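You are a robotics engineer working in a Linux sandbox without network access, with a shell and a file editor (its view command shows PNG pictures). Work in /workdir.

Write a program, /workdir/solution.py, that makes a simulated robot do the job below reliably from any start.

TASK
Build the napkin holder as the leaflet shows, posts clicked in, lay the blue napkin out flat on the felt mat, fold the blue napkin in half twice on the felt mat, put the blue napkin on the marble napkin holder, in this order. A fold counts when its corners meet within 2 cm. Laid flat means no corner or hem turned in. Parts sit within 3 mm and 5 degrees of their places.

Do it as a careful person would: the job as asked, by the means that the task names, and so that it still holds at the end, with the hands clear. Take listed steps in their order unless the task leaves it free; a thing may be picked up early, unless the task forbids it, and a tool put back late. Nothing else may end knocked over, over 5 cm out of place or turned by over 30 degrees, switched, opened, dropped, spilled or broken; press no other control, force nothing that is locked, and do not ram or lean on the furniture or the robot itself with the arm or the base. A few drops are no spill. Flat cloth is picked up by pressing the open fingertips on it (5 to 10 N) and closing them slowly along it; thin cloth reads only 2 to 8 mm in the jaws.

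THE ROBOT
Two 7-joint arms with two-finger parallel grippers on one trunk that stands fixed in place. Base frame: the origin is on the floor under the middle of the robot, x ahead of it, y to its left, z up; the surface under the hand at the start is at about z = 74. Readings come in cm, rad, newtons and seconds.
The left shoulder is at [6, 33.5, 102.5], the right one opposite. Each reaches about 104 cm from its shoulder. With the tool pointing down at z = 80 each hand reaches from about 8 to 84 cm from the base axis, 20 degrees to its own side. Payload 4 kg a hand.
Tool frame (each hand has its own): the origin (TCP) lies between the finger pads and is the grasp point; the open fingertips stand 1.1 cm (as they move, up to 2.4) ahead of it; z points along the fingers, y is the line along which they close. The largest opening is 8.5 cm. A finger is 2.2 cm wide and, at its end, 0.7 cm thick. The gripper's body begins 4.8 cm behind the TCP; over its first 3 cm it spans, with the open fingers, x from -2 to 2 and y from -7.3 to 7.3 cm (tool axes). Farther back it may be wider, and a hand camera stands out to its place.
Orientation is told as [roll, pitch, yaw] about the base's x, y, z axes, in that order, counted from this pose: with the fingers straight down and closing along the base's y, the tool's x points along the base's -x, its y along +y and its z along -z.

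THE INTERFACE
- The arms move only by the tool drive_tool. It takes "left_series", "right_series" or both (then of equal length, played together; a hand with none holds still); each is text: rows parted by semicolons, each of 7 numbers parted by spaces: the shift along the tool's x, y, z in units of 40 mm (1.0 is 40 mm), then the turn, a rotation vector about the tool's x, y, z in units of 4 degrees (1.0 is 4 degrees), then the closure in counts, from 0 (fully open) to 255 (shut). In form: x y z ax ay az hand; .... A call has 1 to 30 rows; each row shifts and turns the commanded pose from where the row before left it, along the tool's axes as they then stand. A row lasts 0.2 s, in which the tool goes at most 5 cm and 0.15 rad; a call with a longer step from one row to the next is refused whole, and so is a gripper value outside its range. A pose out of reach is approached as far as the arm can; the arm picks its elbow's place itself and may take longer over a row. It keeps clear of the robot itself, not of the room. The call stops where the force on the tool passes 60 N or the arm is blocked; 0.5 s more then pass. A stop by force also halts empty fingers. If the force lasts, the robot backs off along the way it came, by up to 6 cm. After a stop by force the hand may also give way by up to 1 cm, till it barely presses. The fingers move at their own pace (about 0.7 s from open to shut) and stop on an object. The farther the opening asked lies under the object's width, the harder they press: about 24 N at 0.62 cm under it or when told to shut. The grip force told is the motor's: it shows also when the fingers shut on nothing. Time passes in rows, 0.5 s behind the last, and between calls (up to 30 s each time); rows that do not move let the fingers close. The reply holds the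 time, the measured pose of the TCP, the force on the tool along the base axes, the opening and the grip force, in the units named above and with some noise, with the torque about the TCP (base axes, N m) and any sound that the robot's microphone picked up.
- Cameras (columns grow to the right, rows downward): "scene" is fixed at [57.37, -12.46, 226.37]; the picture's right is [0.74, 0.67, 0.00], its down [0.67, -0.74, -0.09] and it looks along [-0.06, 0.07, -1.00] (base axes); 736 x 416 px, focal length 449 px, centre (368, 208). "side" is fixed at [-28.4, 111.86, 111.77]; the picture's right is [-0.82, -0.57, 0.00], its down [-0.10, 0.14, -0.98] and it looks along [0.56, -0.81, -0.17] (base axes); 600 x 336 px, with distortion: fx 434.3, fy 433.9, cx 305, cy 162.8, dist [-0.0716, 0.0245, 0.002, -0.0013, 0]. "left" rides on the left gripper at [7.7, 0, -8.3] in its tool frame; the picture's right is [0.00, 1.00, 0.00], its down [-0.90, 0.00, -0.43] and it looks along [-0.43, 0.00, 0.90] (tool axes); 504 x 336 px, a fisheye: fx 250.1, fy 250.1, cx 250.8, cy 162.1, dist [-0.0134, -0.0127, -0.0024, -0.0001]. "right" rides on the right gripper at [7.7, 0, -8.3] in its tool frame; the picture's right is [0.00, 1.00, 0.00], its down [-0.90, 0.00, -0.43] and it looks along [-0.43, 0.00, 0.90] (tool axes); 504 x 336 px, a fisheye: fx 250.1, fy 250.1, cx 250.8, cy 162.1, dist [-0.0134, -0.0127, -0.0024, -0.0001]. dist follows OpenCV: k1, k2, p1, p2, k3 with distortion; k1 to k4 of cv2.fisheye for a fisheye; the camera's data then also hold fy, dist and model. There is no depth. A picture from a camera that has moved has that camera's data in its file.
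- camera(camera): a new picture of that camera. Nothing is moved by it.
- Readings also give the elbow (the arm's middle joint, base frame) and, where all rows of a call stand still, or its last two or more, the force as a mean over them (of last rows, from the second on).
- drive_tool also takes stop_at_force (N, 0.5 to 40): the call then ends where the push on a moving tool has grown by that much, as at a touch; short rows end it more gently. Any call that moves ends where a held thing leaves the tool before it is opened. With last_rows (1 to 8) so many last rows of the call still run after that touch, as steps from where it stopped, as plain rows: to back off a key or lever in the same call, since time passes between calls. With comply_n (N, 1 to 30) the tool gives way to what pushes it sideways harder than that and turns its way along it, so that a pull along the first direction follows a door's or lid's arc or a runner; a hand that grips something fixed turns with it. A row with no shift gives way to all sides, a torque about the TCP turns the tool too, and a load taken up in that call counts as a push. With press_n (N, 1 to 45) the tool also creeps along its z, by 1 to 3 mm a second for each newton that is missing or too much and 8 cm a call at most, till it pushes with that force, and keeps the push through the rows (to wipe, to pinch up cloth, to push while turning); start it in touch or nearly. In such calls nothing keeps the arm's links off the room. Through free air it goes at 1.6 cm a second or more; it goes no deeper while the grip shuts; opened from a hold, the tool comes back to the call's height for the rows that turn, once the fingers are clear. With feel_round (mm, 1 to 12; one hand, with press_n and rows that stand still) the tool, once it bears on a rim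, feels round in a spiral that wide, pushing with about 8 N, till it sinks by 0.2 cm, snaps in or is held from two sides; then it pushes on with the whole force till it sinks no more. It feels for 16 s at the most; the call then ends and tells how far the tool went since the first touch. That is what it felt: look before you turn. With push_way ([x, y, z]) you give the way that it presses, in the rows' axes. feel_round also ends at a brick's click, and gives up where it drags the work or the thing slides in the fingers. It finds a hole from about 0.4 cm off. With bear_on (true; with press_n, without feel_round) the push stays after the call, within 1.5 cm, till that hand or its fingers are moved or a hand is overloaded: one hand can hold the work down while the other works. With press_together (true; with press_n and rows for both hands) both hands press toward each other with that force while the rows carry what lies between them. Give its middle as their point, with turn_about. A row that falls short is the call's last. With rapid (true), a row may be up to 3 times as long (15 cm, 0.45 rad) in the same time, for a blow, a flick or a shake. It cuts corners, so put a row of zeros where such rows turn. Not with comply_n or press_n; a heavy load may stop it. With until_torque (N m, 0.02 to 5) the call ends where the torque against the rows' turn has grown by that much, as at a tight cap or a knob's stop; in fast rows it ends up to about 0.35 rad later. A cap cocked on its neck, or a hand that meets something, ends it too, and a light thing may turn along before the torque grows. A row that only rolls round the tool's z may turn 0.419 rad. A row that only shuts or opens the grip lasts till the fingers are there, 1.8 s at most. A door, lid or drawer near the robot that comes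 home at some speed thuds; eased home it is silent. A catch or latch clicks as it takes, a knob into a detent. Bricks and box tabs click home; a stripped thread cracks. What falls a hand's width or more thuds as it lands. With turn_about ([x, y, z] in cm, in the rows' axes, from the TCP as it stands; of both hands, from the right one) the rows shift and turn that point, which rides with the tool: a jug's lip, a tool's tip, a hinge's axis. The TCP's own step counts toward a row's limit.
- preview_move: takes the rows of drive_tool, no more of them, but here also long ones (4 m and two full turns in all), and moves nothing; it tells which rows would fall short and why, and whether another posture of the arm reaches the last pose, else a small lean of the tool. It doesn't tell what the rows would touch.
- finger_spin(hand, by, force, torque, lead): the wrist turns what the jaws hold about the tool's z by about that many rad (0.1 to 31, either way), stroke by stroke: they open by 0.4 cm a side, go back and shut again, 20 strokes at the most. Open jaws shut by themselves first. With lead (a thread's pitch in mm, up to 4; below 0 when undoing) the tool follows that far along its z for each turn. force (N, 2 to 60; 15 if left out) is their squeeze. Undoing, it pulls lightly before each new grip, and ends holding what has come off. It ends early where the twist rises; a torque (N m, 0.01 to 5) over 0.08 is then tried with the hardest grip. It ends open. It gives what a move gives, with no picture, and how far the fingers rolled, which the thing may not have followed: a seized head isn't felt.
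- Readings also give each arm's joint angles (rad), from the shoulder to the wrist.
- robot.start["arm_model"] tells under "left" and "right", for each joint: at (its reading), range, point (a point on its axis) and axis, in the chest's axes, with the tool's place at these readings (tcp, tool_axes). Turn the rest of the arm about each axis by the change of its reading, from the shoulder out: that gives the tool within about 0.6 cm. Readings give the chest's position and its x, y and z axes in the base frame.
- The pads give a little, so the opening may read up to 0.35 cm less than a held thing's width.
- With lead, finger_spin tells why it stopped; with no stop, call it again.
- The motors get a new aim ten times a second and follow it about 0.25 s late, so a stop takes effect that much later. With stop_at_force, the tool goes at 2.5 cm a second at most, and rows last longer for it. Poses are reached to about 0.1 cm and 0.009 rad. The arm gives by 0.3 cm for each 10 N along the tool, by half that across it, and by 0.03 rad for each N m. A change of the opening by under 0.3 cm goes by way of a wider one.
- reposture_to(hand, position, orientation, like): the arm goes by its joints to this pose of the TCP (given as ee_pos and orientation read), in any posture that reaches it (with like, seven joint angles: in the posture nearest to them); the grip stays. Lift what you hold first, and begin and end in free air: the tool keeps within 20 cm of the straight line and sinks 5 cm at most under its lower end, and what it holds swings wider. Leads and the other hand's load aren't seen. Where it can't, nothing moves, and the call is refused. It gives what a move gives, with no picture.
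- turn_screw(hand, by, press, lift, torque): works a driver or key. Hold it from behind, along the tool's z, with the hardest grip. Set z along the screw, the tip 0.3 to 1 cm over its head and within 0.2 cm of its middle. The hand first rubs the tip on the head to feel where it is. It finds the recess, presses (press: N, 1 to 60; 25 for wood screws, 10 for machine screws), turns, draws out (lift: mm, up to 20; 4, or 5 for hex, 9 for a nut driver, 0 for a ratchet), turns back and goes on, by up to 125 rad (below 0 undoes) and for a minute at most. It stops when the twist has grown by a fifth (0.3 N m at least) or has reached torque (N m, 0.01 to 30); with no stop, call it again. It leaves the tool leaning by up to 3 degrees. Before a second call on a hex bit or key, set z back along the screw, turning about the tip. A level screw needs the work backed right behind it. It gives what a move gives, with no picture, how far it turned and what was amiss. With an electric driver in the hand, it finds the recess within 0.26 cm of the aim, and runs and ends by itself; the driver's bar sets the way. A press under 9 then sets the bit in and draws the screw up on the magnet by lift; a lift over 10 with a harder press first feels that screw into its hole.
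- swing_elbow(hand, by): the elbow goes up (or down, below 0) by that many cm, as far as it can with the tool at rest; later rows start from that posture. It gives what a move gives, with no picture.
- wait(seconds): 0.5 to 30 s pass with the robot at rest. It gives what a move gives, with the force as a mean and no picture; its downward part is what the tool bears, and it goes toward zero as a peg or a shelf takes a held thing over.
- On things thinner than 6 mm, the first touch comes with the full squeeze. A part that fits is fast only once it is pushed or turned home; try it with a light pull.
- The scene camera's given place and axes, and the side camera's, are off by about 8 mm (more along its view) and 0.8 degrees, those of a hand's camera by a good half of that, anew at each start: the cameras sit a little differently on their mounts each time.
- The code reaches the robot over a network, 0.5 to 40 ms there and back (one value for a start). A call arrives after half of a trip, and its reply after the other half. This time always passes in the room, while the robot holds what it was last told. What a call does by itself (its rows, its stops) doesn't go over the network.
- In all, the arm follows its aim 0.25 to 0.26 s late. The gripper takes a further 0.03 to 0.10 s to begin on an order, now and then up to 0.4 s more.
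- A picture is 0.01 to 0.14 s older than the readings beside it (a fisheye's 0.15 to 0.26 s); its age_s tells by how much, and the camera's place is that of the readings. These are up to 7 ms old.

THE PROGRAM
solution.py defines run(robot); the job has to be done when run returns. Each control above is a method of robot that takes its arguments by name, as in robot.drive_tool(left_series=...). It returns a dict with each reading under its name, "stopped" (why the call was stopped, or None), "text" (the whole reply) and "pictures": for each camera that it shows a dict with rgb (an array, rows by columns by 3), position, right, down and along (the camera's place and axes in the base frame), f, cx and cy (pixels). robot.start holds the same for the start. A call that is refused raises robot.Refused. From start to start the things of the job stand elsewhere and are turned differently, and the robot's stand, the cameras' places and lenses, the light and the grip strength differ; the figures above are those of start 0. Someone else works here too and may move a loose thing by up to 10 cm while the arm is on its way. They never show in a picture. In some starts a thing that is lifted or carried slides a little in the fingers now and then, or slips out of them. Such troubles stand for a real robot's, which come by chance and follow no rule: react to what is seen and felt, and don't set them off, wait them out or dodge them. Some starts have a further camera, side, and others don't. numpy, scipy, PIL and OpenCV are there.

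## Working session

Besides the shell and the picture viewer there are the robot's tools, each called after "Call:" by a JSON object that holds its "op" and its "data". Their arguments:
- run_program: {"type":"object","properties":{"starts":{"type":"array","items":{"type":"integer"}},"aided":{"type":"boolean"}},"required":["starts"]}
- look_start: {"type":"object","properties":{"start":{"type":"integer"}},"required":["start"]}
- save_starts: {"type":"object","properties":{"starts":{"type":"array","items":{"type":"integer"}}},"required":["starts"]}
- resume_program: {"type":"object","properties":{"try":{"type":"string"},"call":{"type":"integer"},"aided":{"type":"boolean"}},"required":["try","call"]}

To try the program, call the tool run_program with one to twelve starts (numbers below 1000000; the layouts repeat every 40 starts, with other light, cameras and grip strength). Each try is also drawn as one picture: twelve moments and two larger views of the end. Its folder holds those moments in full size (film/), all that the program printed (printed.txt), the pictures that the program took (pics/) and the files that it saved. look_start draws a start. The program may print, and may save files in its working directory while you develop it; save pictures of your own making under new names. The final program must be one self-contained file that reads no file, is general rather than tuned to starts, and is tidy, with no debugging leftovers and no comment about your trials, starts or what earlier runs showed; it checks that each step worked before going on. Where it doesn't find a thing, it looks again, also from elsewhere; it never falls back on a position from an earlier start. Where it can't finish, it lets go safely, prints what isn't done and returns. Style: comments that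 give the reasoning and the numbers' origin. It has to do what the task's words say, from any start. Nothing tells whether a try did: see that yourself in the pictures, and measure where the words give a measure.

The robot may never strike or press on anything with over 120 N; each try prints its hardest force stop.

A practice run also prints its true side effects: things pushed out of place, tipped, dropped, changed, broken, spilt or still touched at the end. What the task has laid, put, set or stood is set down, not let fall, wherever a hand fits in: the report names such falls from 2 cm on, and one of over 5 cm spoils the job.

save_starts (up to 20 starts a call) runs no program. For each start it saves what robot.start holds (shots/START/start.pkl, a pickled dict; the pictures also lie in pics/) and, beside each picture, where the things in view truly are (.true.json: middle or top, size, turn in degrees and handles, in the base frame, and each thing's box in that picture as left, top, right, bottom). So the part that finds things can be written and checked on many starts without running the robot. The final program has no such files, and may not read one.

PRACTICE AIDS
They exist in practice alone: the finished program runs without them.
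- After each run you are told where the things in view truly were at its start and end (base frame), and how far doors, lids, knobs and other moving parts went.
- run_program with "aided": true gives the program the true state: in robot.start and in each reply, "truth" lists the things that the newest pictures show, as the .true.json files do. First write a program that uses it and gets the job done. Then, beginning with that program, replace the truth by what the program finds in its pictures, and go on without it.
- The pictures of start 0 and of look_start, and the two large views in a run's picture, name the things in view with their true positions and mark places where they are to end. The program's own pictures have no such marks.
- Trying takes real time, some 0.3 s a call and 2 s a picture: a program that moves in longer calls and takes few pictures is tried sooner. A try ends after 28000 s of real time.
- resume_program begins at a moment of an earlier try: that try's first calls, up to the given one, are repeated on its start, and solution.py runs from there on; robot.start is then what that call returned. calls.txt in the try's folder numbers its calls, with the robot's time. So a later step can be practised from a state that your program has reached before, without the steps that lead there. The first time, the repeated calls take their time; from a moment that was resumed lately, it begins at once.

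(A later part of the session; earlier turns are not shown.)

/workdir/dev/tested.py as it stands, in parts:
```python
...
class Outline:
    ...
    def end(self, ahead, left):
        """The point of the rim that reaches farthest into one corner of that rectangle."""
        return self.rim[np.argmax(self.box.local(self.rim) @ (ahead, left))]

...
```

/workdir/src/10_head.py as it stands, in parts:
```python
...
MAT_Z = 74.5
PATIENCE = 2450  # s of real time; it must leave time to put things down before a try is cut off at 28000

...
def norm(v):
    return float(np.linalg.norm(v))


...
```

Call:
{"op": "run_program", "data": {"starts": [26,27,28,29,30,31,32,33,34,35,36,37]}}

```text
start 26: the program ran to its end; ended at 888 s after 560 calls; force stops 0; side effects: none; picture: runs/088_start26/film.png
truly, at the start (base frame, cm): brass rail middle [61.5, -24.9, 75.0], turned -8.0 degrees; brass rail middle [57.5, -16.4, 75.0], turned -166.0 degrees; brass post middle [74.5, -38.1, 78.3], turned 87.0 degrees; brass post middle [74.2, -43.6, 78.3], turned 87.0 degrees; brass post middle [73.9, -49.1, 78.3], turned 87.0 degrees; brass post middle [73.6, -54.6, 78.3], turned 87.0 degrees; blue napkin middle [58.6, 25.7, 76.2], its own corners [[51.4, 25.5, 74.1], [61.1, 14.9, 74.2], [56.3, 29.1, 81.1], [57.0, 40.0, 74.2]], 19% lying open; felt mat top [57.8, -8.0, 74.5], turned -90.0 degrees; marble napkin holder top [53.5, -45.0, 75.5], turned -90.0 degrees; napkin holder middle [53.5, -45.0, 75.4], turned -90.0 degrees
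truly, at the end (base frame, cm): brass rail middle [53.5, -56.6, 82.3], turned 0.0 degrees; brass rail middle [53.6, -33.3, 82.3], turned -180.0 degrees; brass post middle [41.8, -56.7, 79.5], turned 22.0 degrees; brass post middle [41.8, -33.3, 79.5], turned 20.0 degrees; brass post middle [65.2, -33.3, 79.5], turned 85.0 degrees; brass post middle [65.2, -56.7, 79.5], turned 84.0 degrees; blue napkin middle [53.2, -44.5, 75.9], its own corners [[44.3, -35.6, 76.1], [44.5, -36.3, 75.7], [44.2, -36.6, 75.9], [44.3, -35.9, 76.0]], 25% lying open; felt mat top [57.8, -8.0, 74.5], turned -90.0 degrees; marble napkin holder top [53.5, -45.0, 75.5], turned -90.0 degrees; napkin holder middle [53.5, -45.0, 75.4], turned -90.0 degrees; brass band middle [56.0, 64.0, 74.6], turned -90.0 degrees
All steps are done.

start 27: the program ran to its end; ended at 828 s after 507 calls; force stops 0; side effects: none; picture: runs/088_start27/film.png
truly, at the start (base frame, cm): brass rail middle [50.5, -21.8, 75.0], turned 180.0 degrees; brass rail middle [60.3, -9.1, 75.0], turned 46.0 degrees; brass post middle [72.2, -29.6, 78.3], turned 95.0 degrees; brass post middle [72.7, -35.1, 78.3], turned 95.0 degrees; brass post middle [73.1, -40.5, 78.3], turned 95.0 degrees; brass post middle [73.6, -46.0, 78.3], turned 95.0 degrees; blue napkin middle [66.6, 32.3, 76.0], its own corners [[59.3, 32.0, 75.4], [65.8, 21.4, 74.2], [63.8, 36.9, 76.9], [63.1, 46.0, 74.2]], 19% lying open; felt mat top [57.8, -3.0, 74.5], turned -90.0 degrees; marble napkin holder top [53.5, -40.0, 75.5], turned -90.0 degrees; napkin holder middle [53.5, -40.0, 75.4], turned -90.0 degrees; post block middle [72.9, -37.8, 74.8], turned 5.0 degrees
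truly, at the end (base frame, cm): brass rail middle [53.5, -51.7, 82.3], turned -180.0 degrees; brass rail middle [53.5, -28.2, 82.3], turned 0.0 degrees; brass post middle [41.8, -51.7, 79.5], turned 42.0 degrees; brass post middle [41.8, -28.3, 79.5], turned 30.0 degrees; brass post middle [65.2, -28.3, 79.5], turned 95.0 degrees; brass post middle [65.2, -51.7, 79.5], turned 95.0 degrees; blue napkin middle [52.5, -39.4, 75.9], its own corners [[44.0, -30.3, 75.8], [43.9, -30.3, 75.7], [44.1, -31.2, 75.7], [44.2, -30.6, 75.7]], 26% lying open; felt mat top [57.8, -3.0, 74.5], turned -90.0 degrees; marble napkin holder top [53.5, -40.0, 75.5], turned -90.0 degrees; napkin holder middle [53.5, -40.0, 75.4], turned -90.0 degrees; brass band middle [56.0, 69.0, 74.6], turned -90.0 degrees
All steps are done.

start 28: the program ran to its end; ended at 1237 s after 709 calls; force stops 0; side effects: none; picture: runs/088_start28/film.png
truly, at the start (base frame, cm): brass rail middle [61.5, -14.3, 75.0], turned 2.0 degrees; brass rail middle [50.4, -7.8, 75.0], turned -12.0 degrees; brass post middle [72.7, -28.9, 78.3], turned 86.0 degrees; brass post middle [72.3, -34.4, 78.3], turned 86.0 degrees; brass post middle [71.9, -39.9, 78.3], turned 86.0 degrees; brass post middle [71.5, -45.4, 78.3], turned 86.0 degrees; blue napkin middle [67.0, 35.8, 76.0], its own corners [[57.2, 38.1, 74.5], [63.5, 25.2, 74.2], [75.9, 28.7, 75.6], [66.3, 48.8, 74.1]], 25% lying open; felt mat top [57.8, 2.0, 74.5], turned -90.0 degrees; marble napkin holder top [53.5, -35.0, 75.5], turned -90.0 degrees; napkin holder middle [53.5, -35.0, 75.4], turned -90.0 degrees
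truly, at the end (base frame, cm): brass rail middle [53.5, -46.7, 82.3], turned 0.0 degrees; brass rail middle [53.6, -23.3, 82.3], turned 0.0 degrees; brass post middle [41.8, -46.7, 79.5], turned 20.0 degrees; brass post middle [41.8, -23.3, 79.5], turned 20.0 degrees; brass post middle [65.2, -23.3, 79.5], turned 85.0 degrees; brass post middle [65.2, -46.7, 79.5], turned 86.0 degrees; blue napkin middle [56.5, 2.0, 74.6], its own corners [[38.7, 20.7, 75.0], [38.2, -15.9, 75.1], [74.2, -16.3, 74.6], [74.5, 20.0, 75.6]], 99% lying open; felt mat top [57.8, 2.0, 74.5], turned -90.0 degrees; marble napkin holder top [53.5, -35.0, 75.5], turned -90.0 degrees; napkin holder middle [53.5, -35.0, 75.4], turned -90.0 degrees
Starting again; failed to fold it twice
Starting again; failed to fold it twice
Stopped: the time is used up
Not done: lay the napkin flat, fold it once, fold it twice, put it on the holder

start 29: the program ran to its end; ended at 993 s after 610 calls; force stops 0; side effects: none; picture: runs/088_start29/film.png
truly, at the start (base frame, cm): brass rail middle [55.5, -25.0, 75.0], turned -174.0 degrees; brass rail middle [55.3, -18.8, 75.0], turned -178.0 degrees; brass post middle [66.2, -35.0, 78.3], turned 95.0 degrees; brass post middle [66.6, -40.5, 78.3], turned 95.0 degrees; brass post middle [67.1, -46.0, 78.3], turned 95.0 degrees; brass post middle [67.5, -51.4, 78.3], turned 95.0 degrees; blue napkin middle [56.6, 27.8, 75.9], its own corners [[47.7, 26.6, 74.1], [57.7, 16.6, 74.2], [58.5, 37.3, 75.3], [52.1, 38.1, 74.2]], 21% lying open; felt mat top [52.8, -8.0, 74.5], turned -90.0 degrees; marble napkin holder top [48.5, -45.0, 75.5], turned -90.0 degrees; napkin holder middle [48.5, -45.0, 75.4], turned -90.0 degrees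; post block middle [66.8, -43.2, 74.8], turned 5.0 degrees
truly, at the end (base frame, cm): brass rail middle [48.5, -56.6, 82.3], turned -180.0 degrees; brass rail middle [48.5, -33.3, 82.3], turned -180.0 degrees; brass post middle [36.8, -56.7, 79.5], turned 28.0 degrees; brass post middle [36.8, -33.3, 79.5], turned 29.0 degrees; brass post middle [60.2, -33.3, 79.5], turned 94.0 degrees; brass post middle [60.2, -56.7, 79.5], turned 93.0 degrees; blue napkin middle [48.6, -44.9, 76.0], its own corners [[40.0, -37.0, 75.8], [39.9, -36.4, 75.7], [39.5, -36.2, 75.9], [39.6, -37.1, 75.8]], 25% lying open; felt mat top [52.8, -8.0, 74.5], turned -90.0 degrees; marble napkin holder top [48.5, -45.0, 75.5], turned -90.0 degrees; napkin holder middle [48.5, -45.0, 75.4], turned -90.0 degrees; brass band middle [51.0, 64.0, 74.6], turned -90.0 degrees; short barrel middle [62.0, 64.0, 75.4], turned -90.0 degrees
Starting again; failed to fold it once
All steps are done.

start 30: the program ran to its end; ended at 1277 s after 737 calls; force stops 0; side effects: none; picture: runs/088_start30/film.png
truly, at the start (base frame, cm): brass rail middle [61.6, -14.1, 75.0], turned 5.0 degrees; brass rail middle [64.1, -1.9, 75.0], turned 179.0 degrees; brass post middle [76.3, -24.5, 78.3], turned 104.0 degrees; brass post middle [77.6, -29.8, 78.3], turned 104.0 degrees; brass post middle [78.9, -35.2, 78.3], turned 104.0 degrees; brass post middle [80.2, -40.5, 78.3], turned 104.0 degrees; blue napkin middle [65.0, 37.8, 76.2], its own corners [[58.2, 35.7, 74.4], [68.4, 28.0, 74.2], [62.8, 33.7, 80.2], [61.4, 52.7, 74.2]], 18% lying open; felt mat top [62.8, 2.0, 74.5], turned -90.0 degrees; marble napkin holder top [58.5, -35.0, 75.5], turned -90.0 degrees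; napkin holder middle [58.5, -35.0, 75.4], turned -90.0 degrees; post block middle [78.3, -32.5, 74.8], turned 14.0 degrees
truly, at the end (base frame, cm): brass rail middle [58.5, -46.8, 82.3], turned 0.0 degrees; brass rail middle [58.5, -23.4, 82.3], turned -180.0 degrees; brass post middle [46.8, -46.7, 79.5], turned 40.0 degrees; brass post middle [46.8, -23.3, 79.5], turned 40.0 degrees; brass post middle [70.2, -23.3, 79.5], turned 104.0 degrees; brass post middle [70.2, -46.7, 79.5], turned 105.0 degrees; blue napkin middle [56.0, 13.3, 74.8], its own corners [[47.4, 22.2, 74.6], [47.1, 21.0, 74.6], [46.5, 21.4, 74.9], [47.5, 21.9, 74.7]], 26% lying open; felt mat top [62.8, 2.0, 74.5], turned -90.0 degrees; marble napkin holder top [58.5, -35.0, 75.5], turned -90.0 degrees; napkin holder middle [58.5, -35.0, 75.4], turned -90.0 degrees
Starting again; failed to fold it twice
Stopped: the time is used up
Not done: fold it twice, put it on the holder

start 31: the program ran to its end; ended at 1264 s after 691 calls; force stops 0; side effects: none; picture: runs/088_start31/film.png
truly, at the start (base frame, cm): brass rail middle [61.4, 1.9, 75.0], turned -159.0 degrees; brass rail middle [56.6, -10.8, 75.0], turned -4.0 degrees; brass post middle [71.3, -24.2, 78.3], turned 99.0 degrees; brass post middle [72.2, -29.7, 78.3], turned 99.0 degrees; brass post middle [73.0, -35.1, 78.3], turned 99.0 degrees; brass post middle [73.8, -40.5, 78.3], turned 99.0 degrees; blue napkin middle [66.4, 38.0, 76.2], its own corners [[57.9, 38.0, 74.1], [68.1, 27.8, 74.2], [65.6, 47.0, 76.2], [64.8, 46.8, 74.0]], 17% lying open; felt mat top [57.8, 2.0, 74.5], turned -90.0 degrees; marble napkin holder top [53.5, -35.0, 75.5], turned -90.0 degrees; napkin holder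 middle [53.5, -35.0, 75.4], turned -90.0 degrees; post block middle [72.6, -32.4, 74.8], turned 9.0 degrees; napkin holder leaflet middle [89.4, -30.2, 87.3], turned -87.0 degrees
truly, at the end (base frame, cm): brass rail middle [53.5, -23.4, 82.3], turned -180.0 degrees; brass rail middle [53.5, -46.8, 82.3], turned 0.0 degrees; brass post middle [41.8, -46.7, 79.5], turned 34.0 degrees; brass post middle [41.8, -23.3, 79.5], turned 35.0 degrees; brass post middle [65.2, -23.3, 79.5], turned 100.0 degrees; brass post middle [65.2, -46.7, 79.5], turned 110.0 degrees; blue napkin middle [51.0, 15.1, 75.3], its own corners [[46.3, 36.6, 74.1], [65.8, 16.2, 75.6], [42.0, -7.3, 74.6], [61.2, 18.8, 74.6]], 39% lying open; felt mat top [57.8, 2.0, 74.5], turned -90.0 degrees; marble napkin holder top [53.5, -35.0, 75.5], turned -90.0 degrees; napkin holder middle [53.5, -35.0, 75.4], turned -90.0 degrees
Starting again; failed to fold it twice
Stopped: the time is used up
Not done: lay the napkin flat, fold it once, fold it twice, put it on the holder

start 32: the program ran to its end; ended at 1329 s after 772 calls; force stops 0; side effects: none; picture: runs/088_start32/film.png
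truly, at the start (base frame, cm): brass rail middle [48.5, -11.5, 75.0], turned 180.0 degrees; brass rail middle [46.8, -15.7, 75.0], turned 2.0 degrees; brass post middle [66.7, -23.7, 78.3], turned 87.0 degrees; brass post middle [66.4, -29.2, 78.3], turned 87.0 degrees; brass post middle [66.1, -34.7, 78.3], turned 87.0 degrees; brass post middle [65.8, -40.2, 78.3], turned 87.0 degrees; blue napkin middle [56.7, 35.1, 76.0], its own corners [[49.9, 34.7, 74.1], [59.9, 25.4, 74.1], [54.0, 41.9, 77.7], [50.9, 44.8, 74.1]], 16% lying open; felt mat top [52.8, 2.0, 74.5], turned -90.0 degrees; marble napkin holder top [48.5, -35.0, 75.5], turned -90.0 degrees; napkin holder middle [48.5, -35.0, 75.4], turned -90.0 degrees; post block middle [66.2, -32.0, 74.8], turned -3.0 degrees; napkin holder leaflet middle [83.7, -27.5, 87.3], turned -93.0 degrees
truly, at the end (base frame, cm): brass rail middle [48.6, -23.3, 82.3], turned 180.0 degrees; brass rail middle [48.5, -46.7, 82.3], turned 0.0 degrees; brass post middle [36.8, -46.7, 79.5], turned 21.0 degrees; brass post middle [36.8, -23.3, 79.5], turned 22.0 degrees; brass post middle [60.2, -23.3, 79.5], turned 87.0 degrees; brass post middle [60.2, -46.7, 79.5], turned 87.0 degrees; blue napkin middle [59.8, 1.8, 74.7], its own corners [[55.8, -16.6, 75.1], [48.7, -16.1, 75.0], [48.1, 20.3, 74.9], [54.2, 19.6, 74.8]], 58% lying open; felt mat top [52.8, 2.0, 74.5], turned -90.0 degrees; marble napkin holder top [48.5, -35.0, 75.5], turned -90.0 degrees; napkin holder middle [48.5, -35.0, 75.4], turned -90.0 degrees
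Starting again; failed to fold it twice
Starting again; failed to fold it twice
Starting again; failed to fold it once
Stopped: the time is used up
Not done: lay the napkin flat, fold it once, fold it twice, put it on the holder

start 33: the program ran to its end; ended at 1303 s after 769 calls; force stops 0; side effects: none; picture: runs/088_start33/film.png
truly, at the start (base frame, cm): brass rail middle [56.8, -33.4, 75.0], turned 179.0 degrees; brass rail middle [62.7, -19.5, 75.0], turned -172.0 degrees; brass post middle [70.7, -51.0, 78.3], turned 89.0 degrees; brass post middle [70.6, -56.5, 78.3], turned 89.0 degrees; brass post middle [70.5, -62.0, 78.3], turned 89.0 degrees; brass post middle [70.4, -67.5, 78.3], turned 89.0 degrees; blue napkin middle [64.4, 17.3, 76.1], its own corners [[56.3, 17.8, 75.1], [65.8, 8.0, 74.2], [63.0, 26.0, 75.4], [58.2, 26.7, 74.1]], 17% lying open; felt mat top [57.8, -18.0, 74.5], turned -90.0 degrees; marble napkin holder top [53.5, -55.0, 75.5], turned -90.0 degrees; napkin holder middle [53.5, -55.0, 75.4], turned -90.0 degrees; post block middle [70.5, -59.2, 74.8], turned -1.0 degrees; napkin holder leaflet middle [89.1, -49.1, 87.3], turned -92.0 degrees
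truly, at the end (base frame, cm): brass rail middle [53.5, -66.7, 82.3], turned -180.0 degrees; brass rail middle [53.5, -43.3, 82.3], turned -180.0 degrees; brass post middle [41.8, -66.7, 79.5], turned 24.0 degrees; brass post middle [41.8, -43.3, 79.5], turned 24.0 degrees; brass post middle [65.2, -43.2, 79.5], turned 89.0 degrees; brass post middle [65.2, -66.6, 79.5], turned 24.0 degrees; blue napkin middle [51.6, -6.9, 74.8], its own corners [[43.4, 2.0, 74.6], [43.4, 2.6, 74.6], [43.8, 2.9, 74.7], [43.2, 0.8, 74.6]], 26% lying open; felt mat top [57.8, -18.0, 74.5], turned -90.0 degrees; marble napkin holder top [53.5, -55.0, 75.5], turned -90.0 degrees; brass band middle [56.0, 54.0, 74.6], turned -90.0 degrees; ring burr middle [55.0, 63.0, 74.7], turned -90.0 degrees; napkin holder middle [53.5, -55.0, 75.4], turned -90.0 degrees; short barrel middle [67.0, 54.0, 75.4], turned -90.0 degrees; shaft guide middle [63.0, 63.0, 74.4], turned -90.0 degrees
Starting again; failed to fold it twice
Stopped: the time is used up
Not done: fold it twice, put it on the holder

start 34: the program ran to its end; ended at 1262 s after 725 calls; force stops 0; side effects: none; picture: runs/088_start34/film.png
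truly, at the start (base frame, cm): brass rail middle [54.0, -20.1, 75.0], turned 6.0 degrees; brass rail middle [58.7, -3.4, 75.0], turned 91.0 degrees; brass post middle [73.0, -30.2, 78.3], turned 86.0 degrees; brass post middle [72.6, -35.6, 78.3], turned 86.0 degrees; brass post middle [72.3, -41.1, 78.3], turned 86.0 degrees; brass post middle [71.9, -46.6, 78.3], turned 86.0 degrees; blue napkin middle [52.5, 31.8, 76.2], its own corners [[43.7, 33.3, 74.1], [50.5, 21.7, 74.1], [51.9, 33.2, 79.7], [51.8, 43.2, 74.1]], 19% lying open; felt mat top [57.8, -3.0, 74.5], turned -90.0 degrees; marble napkin holder top [53.5, -40.0, 75.5], turned -90.0 degrees; napkin holder middle [53.5, -40.0, 75.4], turned -90.0 degrees; post block middle [72.4, -38.4, 74.8], turned -4.0 degrees; napkin holder leaflet middle [89.5, -35.4, 87.3], turned -90.0 degrees
truly, at the end (base frame, cm): brass rail middle [53.6, -51.7, 82.3], turned 0.0 degrees; brass rail middle [53.6, -28.2, 82.3], turned 180.0 degrees; brass post middle [41.8, -51.6, 79.5], turned 21.0 degrees; brass post middle [41.8, -28.2, 79.5], turned -136.0 degrees; brass post middle [65.2, -28.3, 79.5], turned 76.0 degrees; brass post middle [65.2, -51.7, 79.5], turned 81.0 degrees; blue napkin middle [51.3, -6.5, 75.8], its own corners [[48.6, 9.5, 74.7], [49.3, 10.0, 74.9], [52.4, -11.9, 74.6], [53.1, -13.1, 74.6]], 27% lying open; felt mat top [57.8, -3.0, 74.5], turned -90.0 degrees; marble napkin holder top [53.5, -40.0, 75.5], turned -90.0 degrees; napkin holder middle [53.5, -40.0, 75.4], turned -90.0 degrees; brass band middle [56.0, 69.0, 74.6], turned -90.0 degrees
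Starting again; failed to fold it twice
Starting again; failed to put it on the holder
Stopped: the time is used up
Not done: put it on the holder

start 35: the program ran to its end; ended at 999 s after 595 calls; force stops 0; side effects: none; picture: runs/088_start35/film.png
truly, at the start (base frame, cm): brass rail middle [51.3, -7.0, 75.0], turned 166.0 degrees; brass rail middle [62.6, -19.5, 75.0], turned 29.0 degrees; brass post middle [71.8, -32.5, 78.3], turned 90.0 degrees; brass post middle [71.8, -38.0, 78.3], turned 90.0 degrees; brass post middle [71.8, -43.5, 78.3], turned 90.0 degrees; brass post middle [71.8, -49.0, 78.3], turned 90.0 degrees; blue napkin middle [57.1, 29.7, 76.1], its own corners [[50.1, 31.1, 75.1], [57.3, 19.0, 74.1], [54.1, 29.0, 79.0], [57.7, 44.0, 73.8]], 17% lying open; felt mat top [57.8, -8.0, 74.5], turned -90.0 degrees; marble napkin holder top [53.5, -45.0, 75.5], turned -90.0 degrees; napkin holder middle [53.5, -45.0, 75.4], turned -90.0 degrees; post block middle [71.8, -40.8, 74.8], turned 0.0 degrees
truly, at the end (base frame, cm): brass rail middle [53.6, -33.2, 82.3], turned -180.0 degrees; brass rail middle [53.6, -56.7, 82.3], turned 0.0 degrees; brass post middle [41.8, -56.7, 79.5], turned 24.0 degrees; brass post middle [41.8, -33.3, 79.5], turned 23.0 degrees; brass post middle [65.2, -33.3, 79.5], turned 89.0 degrees; brass post middle [65.2, -56.7, 79.5], turned 90.0 degrees; blue napkin middle [53.6, -44.2, 75.9], its own corners [[45.4, -35.2, 76.0], [45.6, -35.0, 76.1], [46.3, -34.4, 75.7], [45.7, -35.2, 75.9]], 25% lying open; felt mat top [57.8, -8.0, 74.5], turned -90.0 degrees; marble napkin holder top [53.5, -45.0, 75.5], turned -90.0 degrees; napkin holder middle [53.5, -45.0, 75.4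], turned -90.0 degrees; brass band middle [56.0, 64.0, 74.6], turned -90.0 degrees
All steps are done.

start 36: the program ran to its end; ended at 1065 s after 680 calls; force stops 0; side effects: none; picture: runs/088_start36/film.png
truly, at the start (base frame, cm): brass rail middle [56.2, -14.6, 75.0], turned 178.0 degrees; brass rail middle [55.4, -3.1, 75.0], turned 0.0 degrees; brass post middle [65.3, -33.2, 78.3], turned 91.0 degrees; brass post middle [65.3, -38.7, 78.3], turned 91.0 degrees; brass post middle [65.4, -44.2, 78.3], turned 91.0 degrees; brass post middle [65.4, -49.7, 78.3], turned 91.0 degrees; blue napkin middle [61.5, 32.6, 76.0], its own corners [[52.4, 32.9, 74.1], [60.3, 21.5, 74.1], [67.5, 42.1, 74.1], [58.4, 43.2, 74.1]], 22% lying open; felt mat top [52.8, -3.0, 74.5], turned -90.0 degrees; marble napkin holder top [48.5, -40.0, 75.5], turned -90.0 degrees; napkin holder middle [48.5, -40.0, 75.4], turned -90.0 degrees; post block middle [65.3, -41.5, 74.8], turned 1.0 degrees; napkin holder leaflet middle [83.7, -34.7, 87.3], turned -92.0 degrees
truly, at the end (base frame, cm): brass rail middle [48.5, -51.6, 82.3], turned -180.0 degrees; brass rail middle [48.6, -28.3, 82.3], turned 0.0 degrees; brass post middle [36.8, -51.7, 79.5], turned -45.0 degrees; brass post middle [36.8, -28.3, 79.5], turned 24.0 degrees; brass post middle [60.2, -28.3, 79.5], turned 91.0 degrees; brass post middle [60.2, -51.7, 79.5], turned 85.0 degrees; blue napkin middle [48.1, -39.6, 75.9], its own corners [[39.5, -30.8, 76.1], [39.6, -30.9, 76.0], [40.4, -30.3, 75.9], [39.6, -30.5, 76.3]], 26% lying open; felt mat top [52.8, -3.0, 74.5], turned -90.0 degrees; marble napkin holder top [48.5, -40.0, 75.5], turned -90.0 degrees; napkin holder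 middle [48.5, -40.0, 75.4], turned -90.0 degrees; brass band middle [51.0, 69.0, 74.6], turned -90.0 degrees
All steps are done.

start 37: the program ran to its end; ended at 1232 s after 734 calls; force stops 0; side effects: none; picture: runs/088_start37/film.png
truly, at the start (base frame, cm): brass rail middle [54.1, -17.6, 75.0], turned 1.0 degrees; brass rail middle [59.0, -1.0, 75.0], turned -13.0 degrees; brass post middle [75.2, -31.3, 78.3], turned 89.0 degrees; brass post middle [75.1, -36.8, 78.3], turned 89.0 degrees; brass post middle [75.0, -42.3, 78.3], turned 89.0 degrees; brass post middle [74.8, -47.8, 78.3], turned 89.0 degrees; blue napkin middle [66.0, 35.6, 76.0], its own corners [[58.0, 36.0, 74.7], [66.1, 24.3, 74.1], [79.4, 39.4, 74.1], [65.2, 48.9, 74.0]], 22% lying open; felt mat top [57.8, -3.0, 74.5], turned -90.0 degrees; marble napkin holder top [53.5, -40.0, 75.5], turned -90.0 degrees; napkin holder middle [53.5, -40.0, 75.4], turned -90.0 degrees; post block middle [75.0, -39.5, 74.8], turned -1.0 degrees
truly, at the end (base frame, cm): brass rail middle [53.6, -51.7, 82.3], turned 0.0 degrees; brass rail middle [53.6, -28.3, 82.3], turned 0.0 degrees; brass post middle [41.8, -51.7, 79.5], turned -33.0 degrees; brass post middle [41.8, -28.3, 79.5], turned 24.0 degrees; brass post middle [65.2, -28.3, 79.5], turned 89.0 degrees; brass post middle [65.2, -51.7, 79.5], turned 82.0 degrees; blue napkin middle [51.2, -7.0, 76.0], its own corners [[53.2, -10.6, 74.7], [53.4, 8.4, 74.7], [53.2, 8.4, 74.8], [52.7, -9.0, 74.6]], 24% lying open; felt mat top [57.8, -3.0, 74.5], turned -90.0 degrees; marble napkin holder top [53.5, -40.0, 75.5], turned -90.0 degrees; napkin holder middle [53.5, -40.0, 75.4], turned -90.0 degrees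; brass band middle [56.0, 69.0, 74.6], turned -90.0 degrees
Starting again; failed to put it on the holder
Stopped: the time is used up
Not done: put it on the holder
```

```bash
cd /workdir; cp dev/final.py solution.py; sed -i 's/^PATIENCE = 2450 /PATIENCE = 24000 /' src/10_head.py; python -c "import solution; print(solution.PATIENCE)"; diff dev/tested.py solution.py | grep -c '^>'; grep -n -i -E "# DEV|open\(|truth|\bstart [0-9]" solution.py; python - <<'E'
import numpy as np,itertools,cv2,glob
C={26:[[44.3,-35.6,76.1],[44.5,-36.3,75.7],[44.2,-36.6,75.9],[44.3,-35.9,76.0]],27:[[44.0,-30.3,75.8],[43.9,-30.3,75.7],[44.1,-31.2,75.7],[44.2,-30.6,75.7]],29:[[40.0,-37.0,75.8],[39.9,-36.4,75.7],[39.5,-36.2,75.9],[39.6,-37.1,75.8]],35:[[45.4,-35.2,76.0],[45.6,-35.0,76.1],[46.3,-34.4,75.7],[45.7,-35.2,75.9]],36:[[39.5,-30.8,76.1],[39.6,-30.9,76.0],[40.4,-30.3,75.9],[39.6,-30.5,76.3]]}
ims=[]
for s,c in C.items():
    print(s,round(max(np.linalg.norm(np.subtract(a,b)) for a,b in itertools.combinations(c,2)),2))
    ims.append(cv2.imread(sorted(glob.glob(f'runs/088_start{s}/pics/*_right.png'),key=lambda p:int(p.split('/')[-1].split('_')[0]))[-1]))
ims.append(ims[0]*0); cv2.imwrite('tmp/end.png',cv2.resize(np.vstack([np.hstack(ims[:3]),np.hstack(ims[3:])]),None,fx=.7,fy=.7))
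E
for s in $(seq 26 37); do echo -n "$s:thud=$(grep -c -i thud runs/088_start$s/calls.txt),lost=$(grep -c 'left the tool' runs/088_start$s/calls.txt) "; done; echo; tail -2 runs/088_start36/calls.txt | cut -c1-200
```

```text
24000
1
26 1.02
27 0.92
29 0.95
35 1.24
36 1.05
26:thud=0,lost=0 27:thud=0,lost=0 28:thud=0,lost=0 29:thud=0,lost=0 30:thud=0,lost=0 31:thud=0,lost=0 32:thud=0,lost=0 33:thud=0,lost=0 34:thud=0,lost=0 35:thud=0,lost=0 36:thud=0,lost=0 37:thud=0,lost=0 
679 1063.3 s drive_tool
680 1064.6 s drive_tool
```

View /workdir/tmp/end.png

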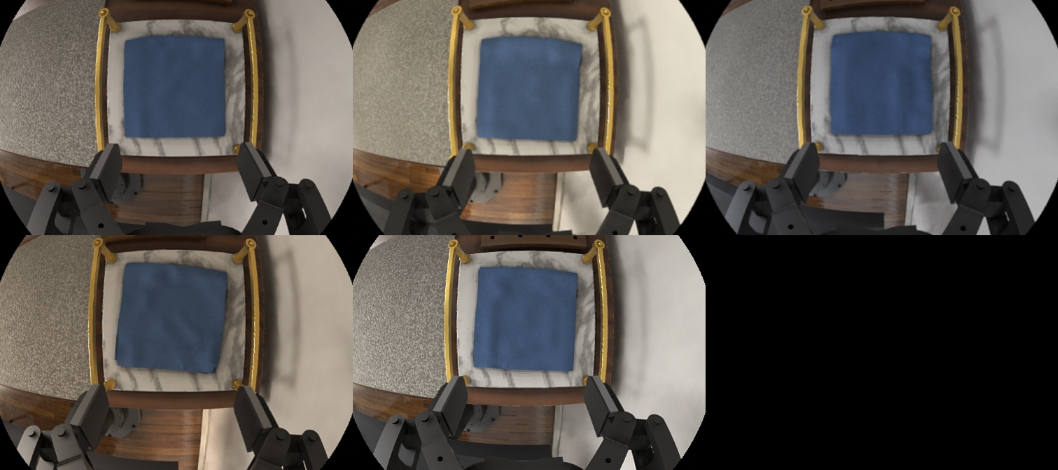

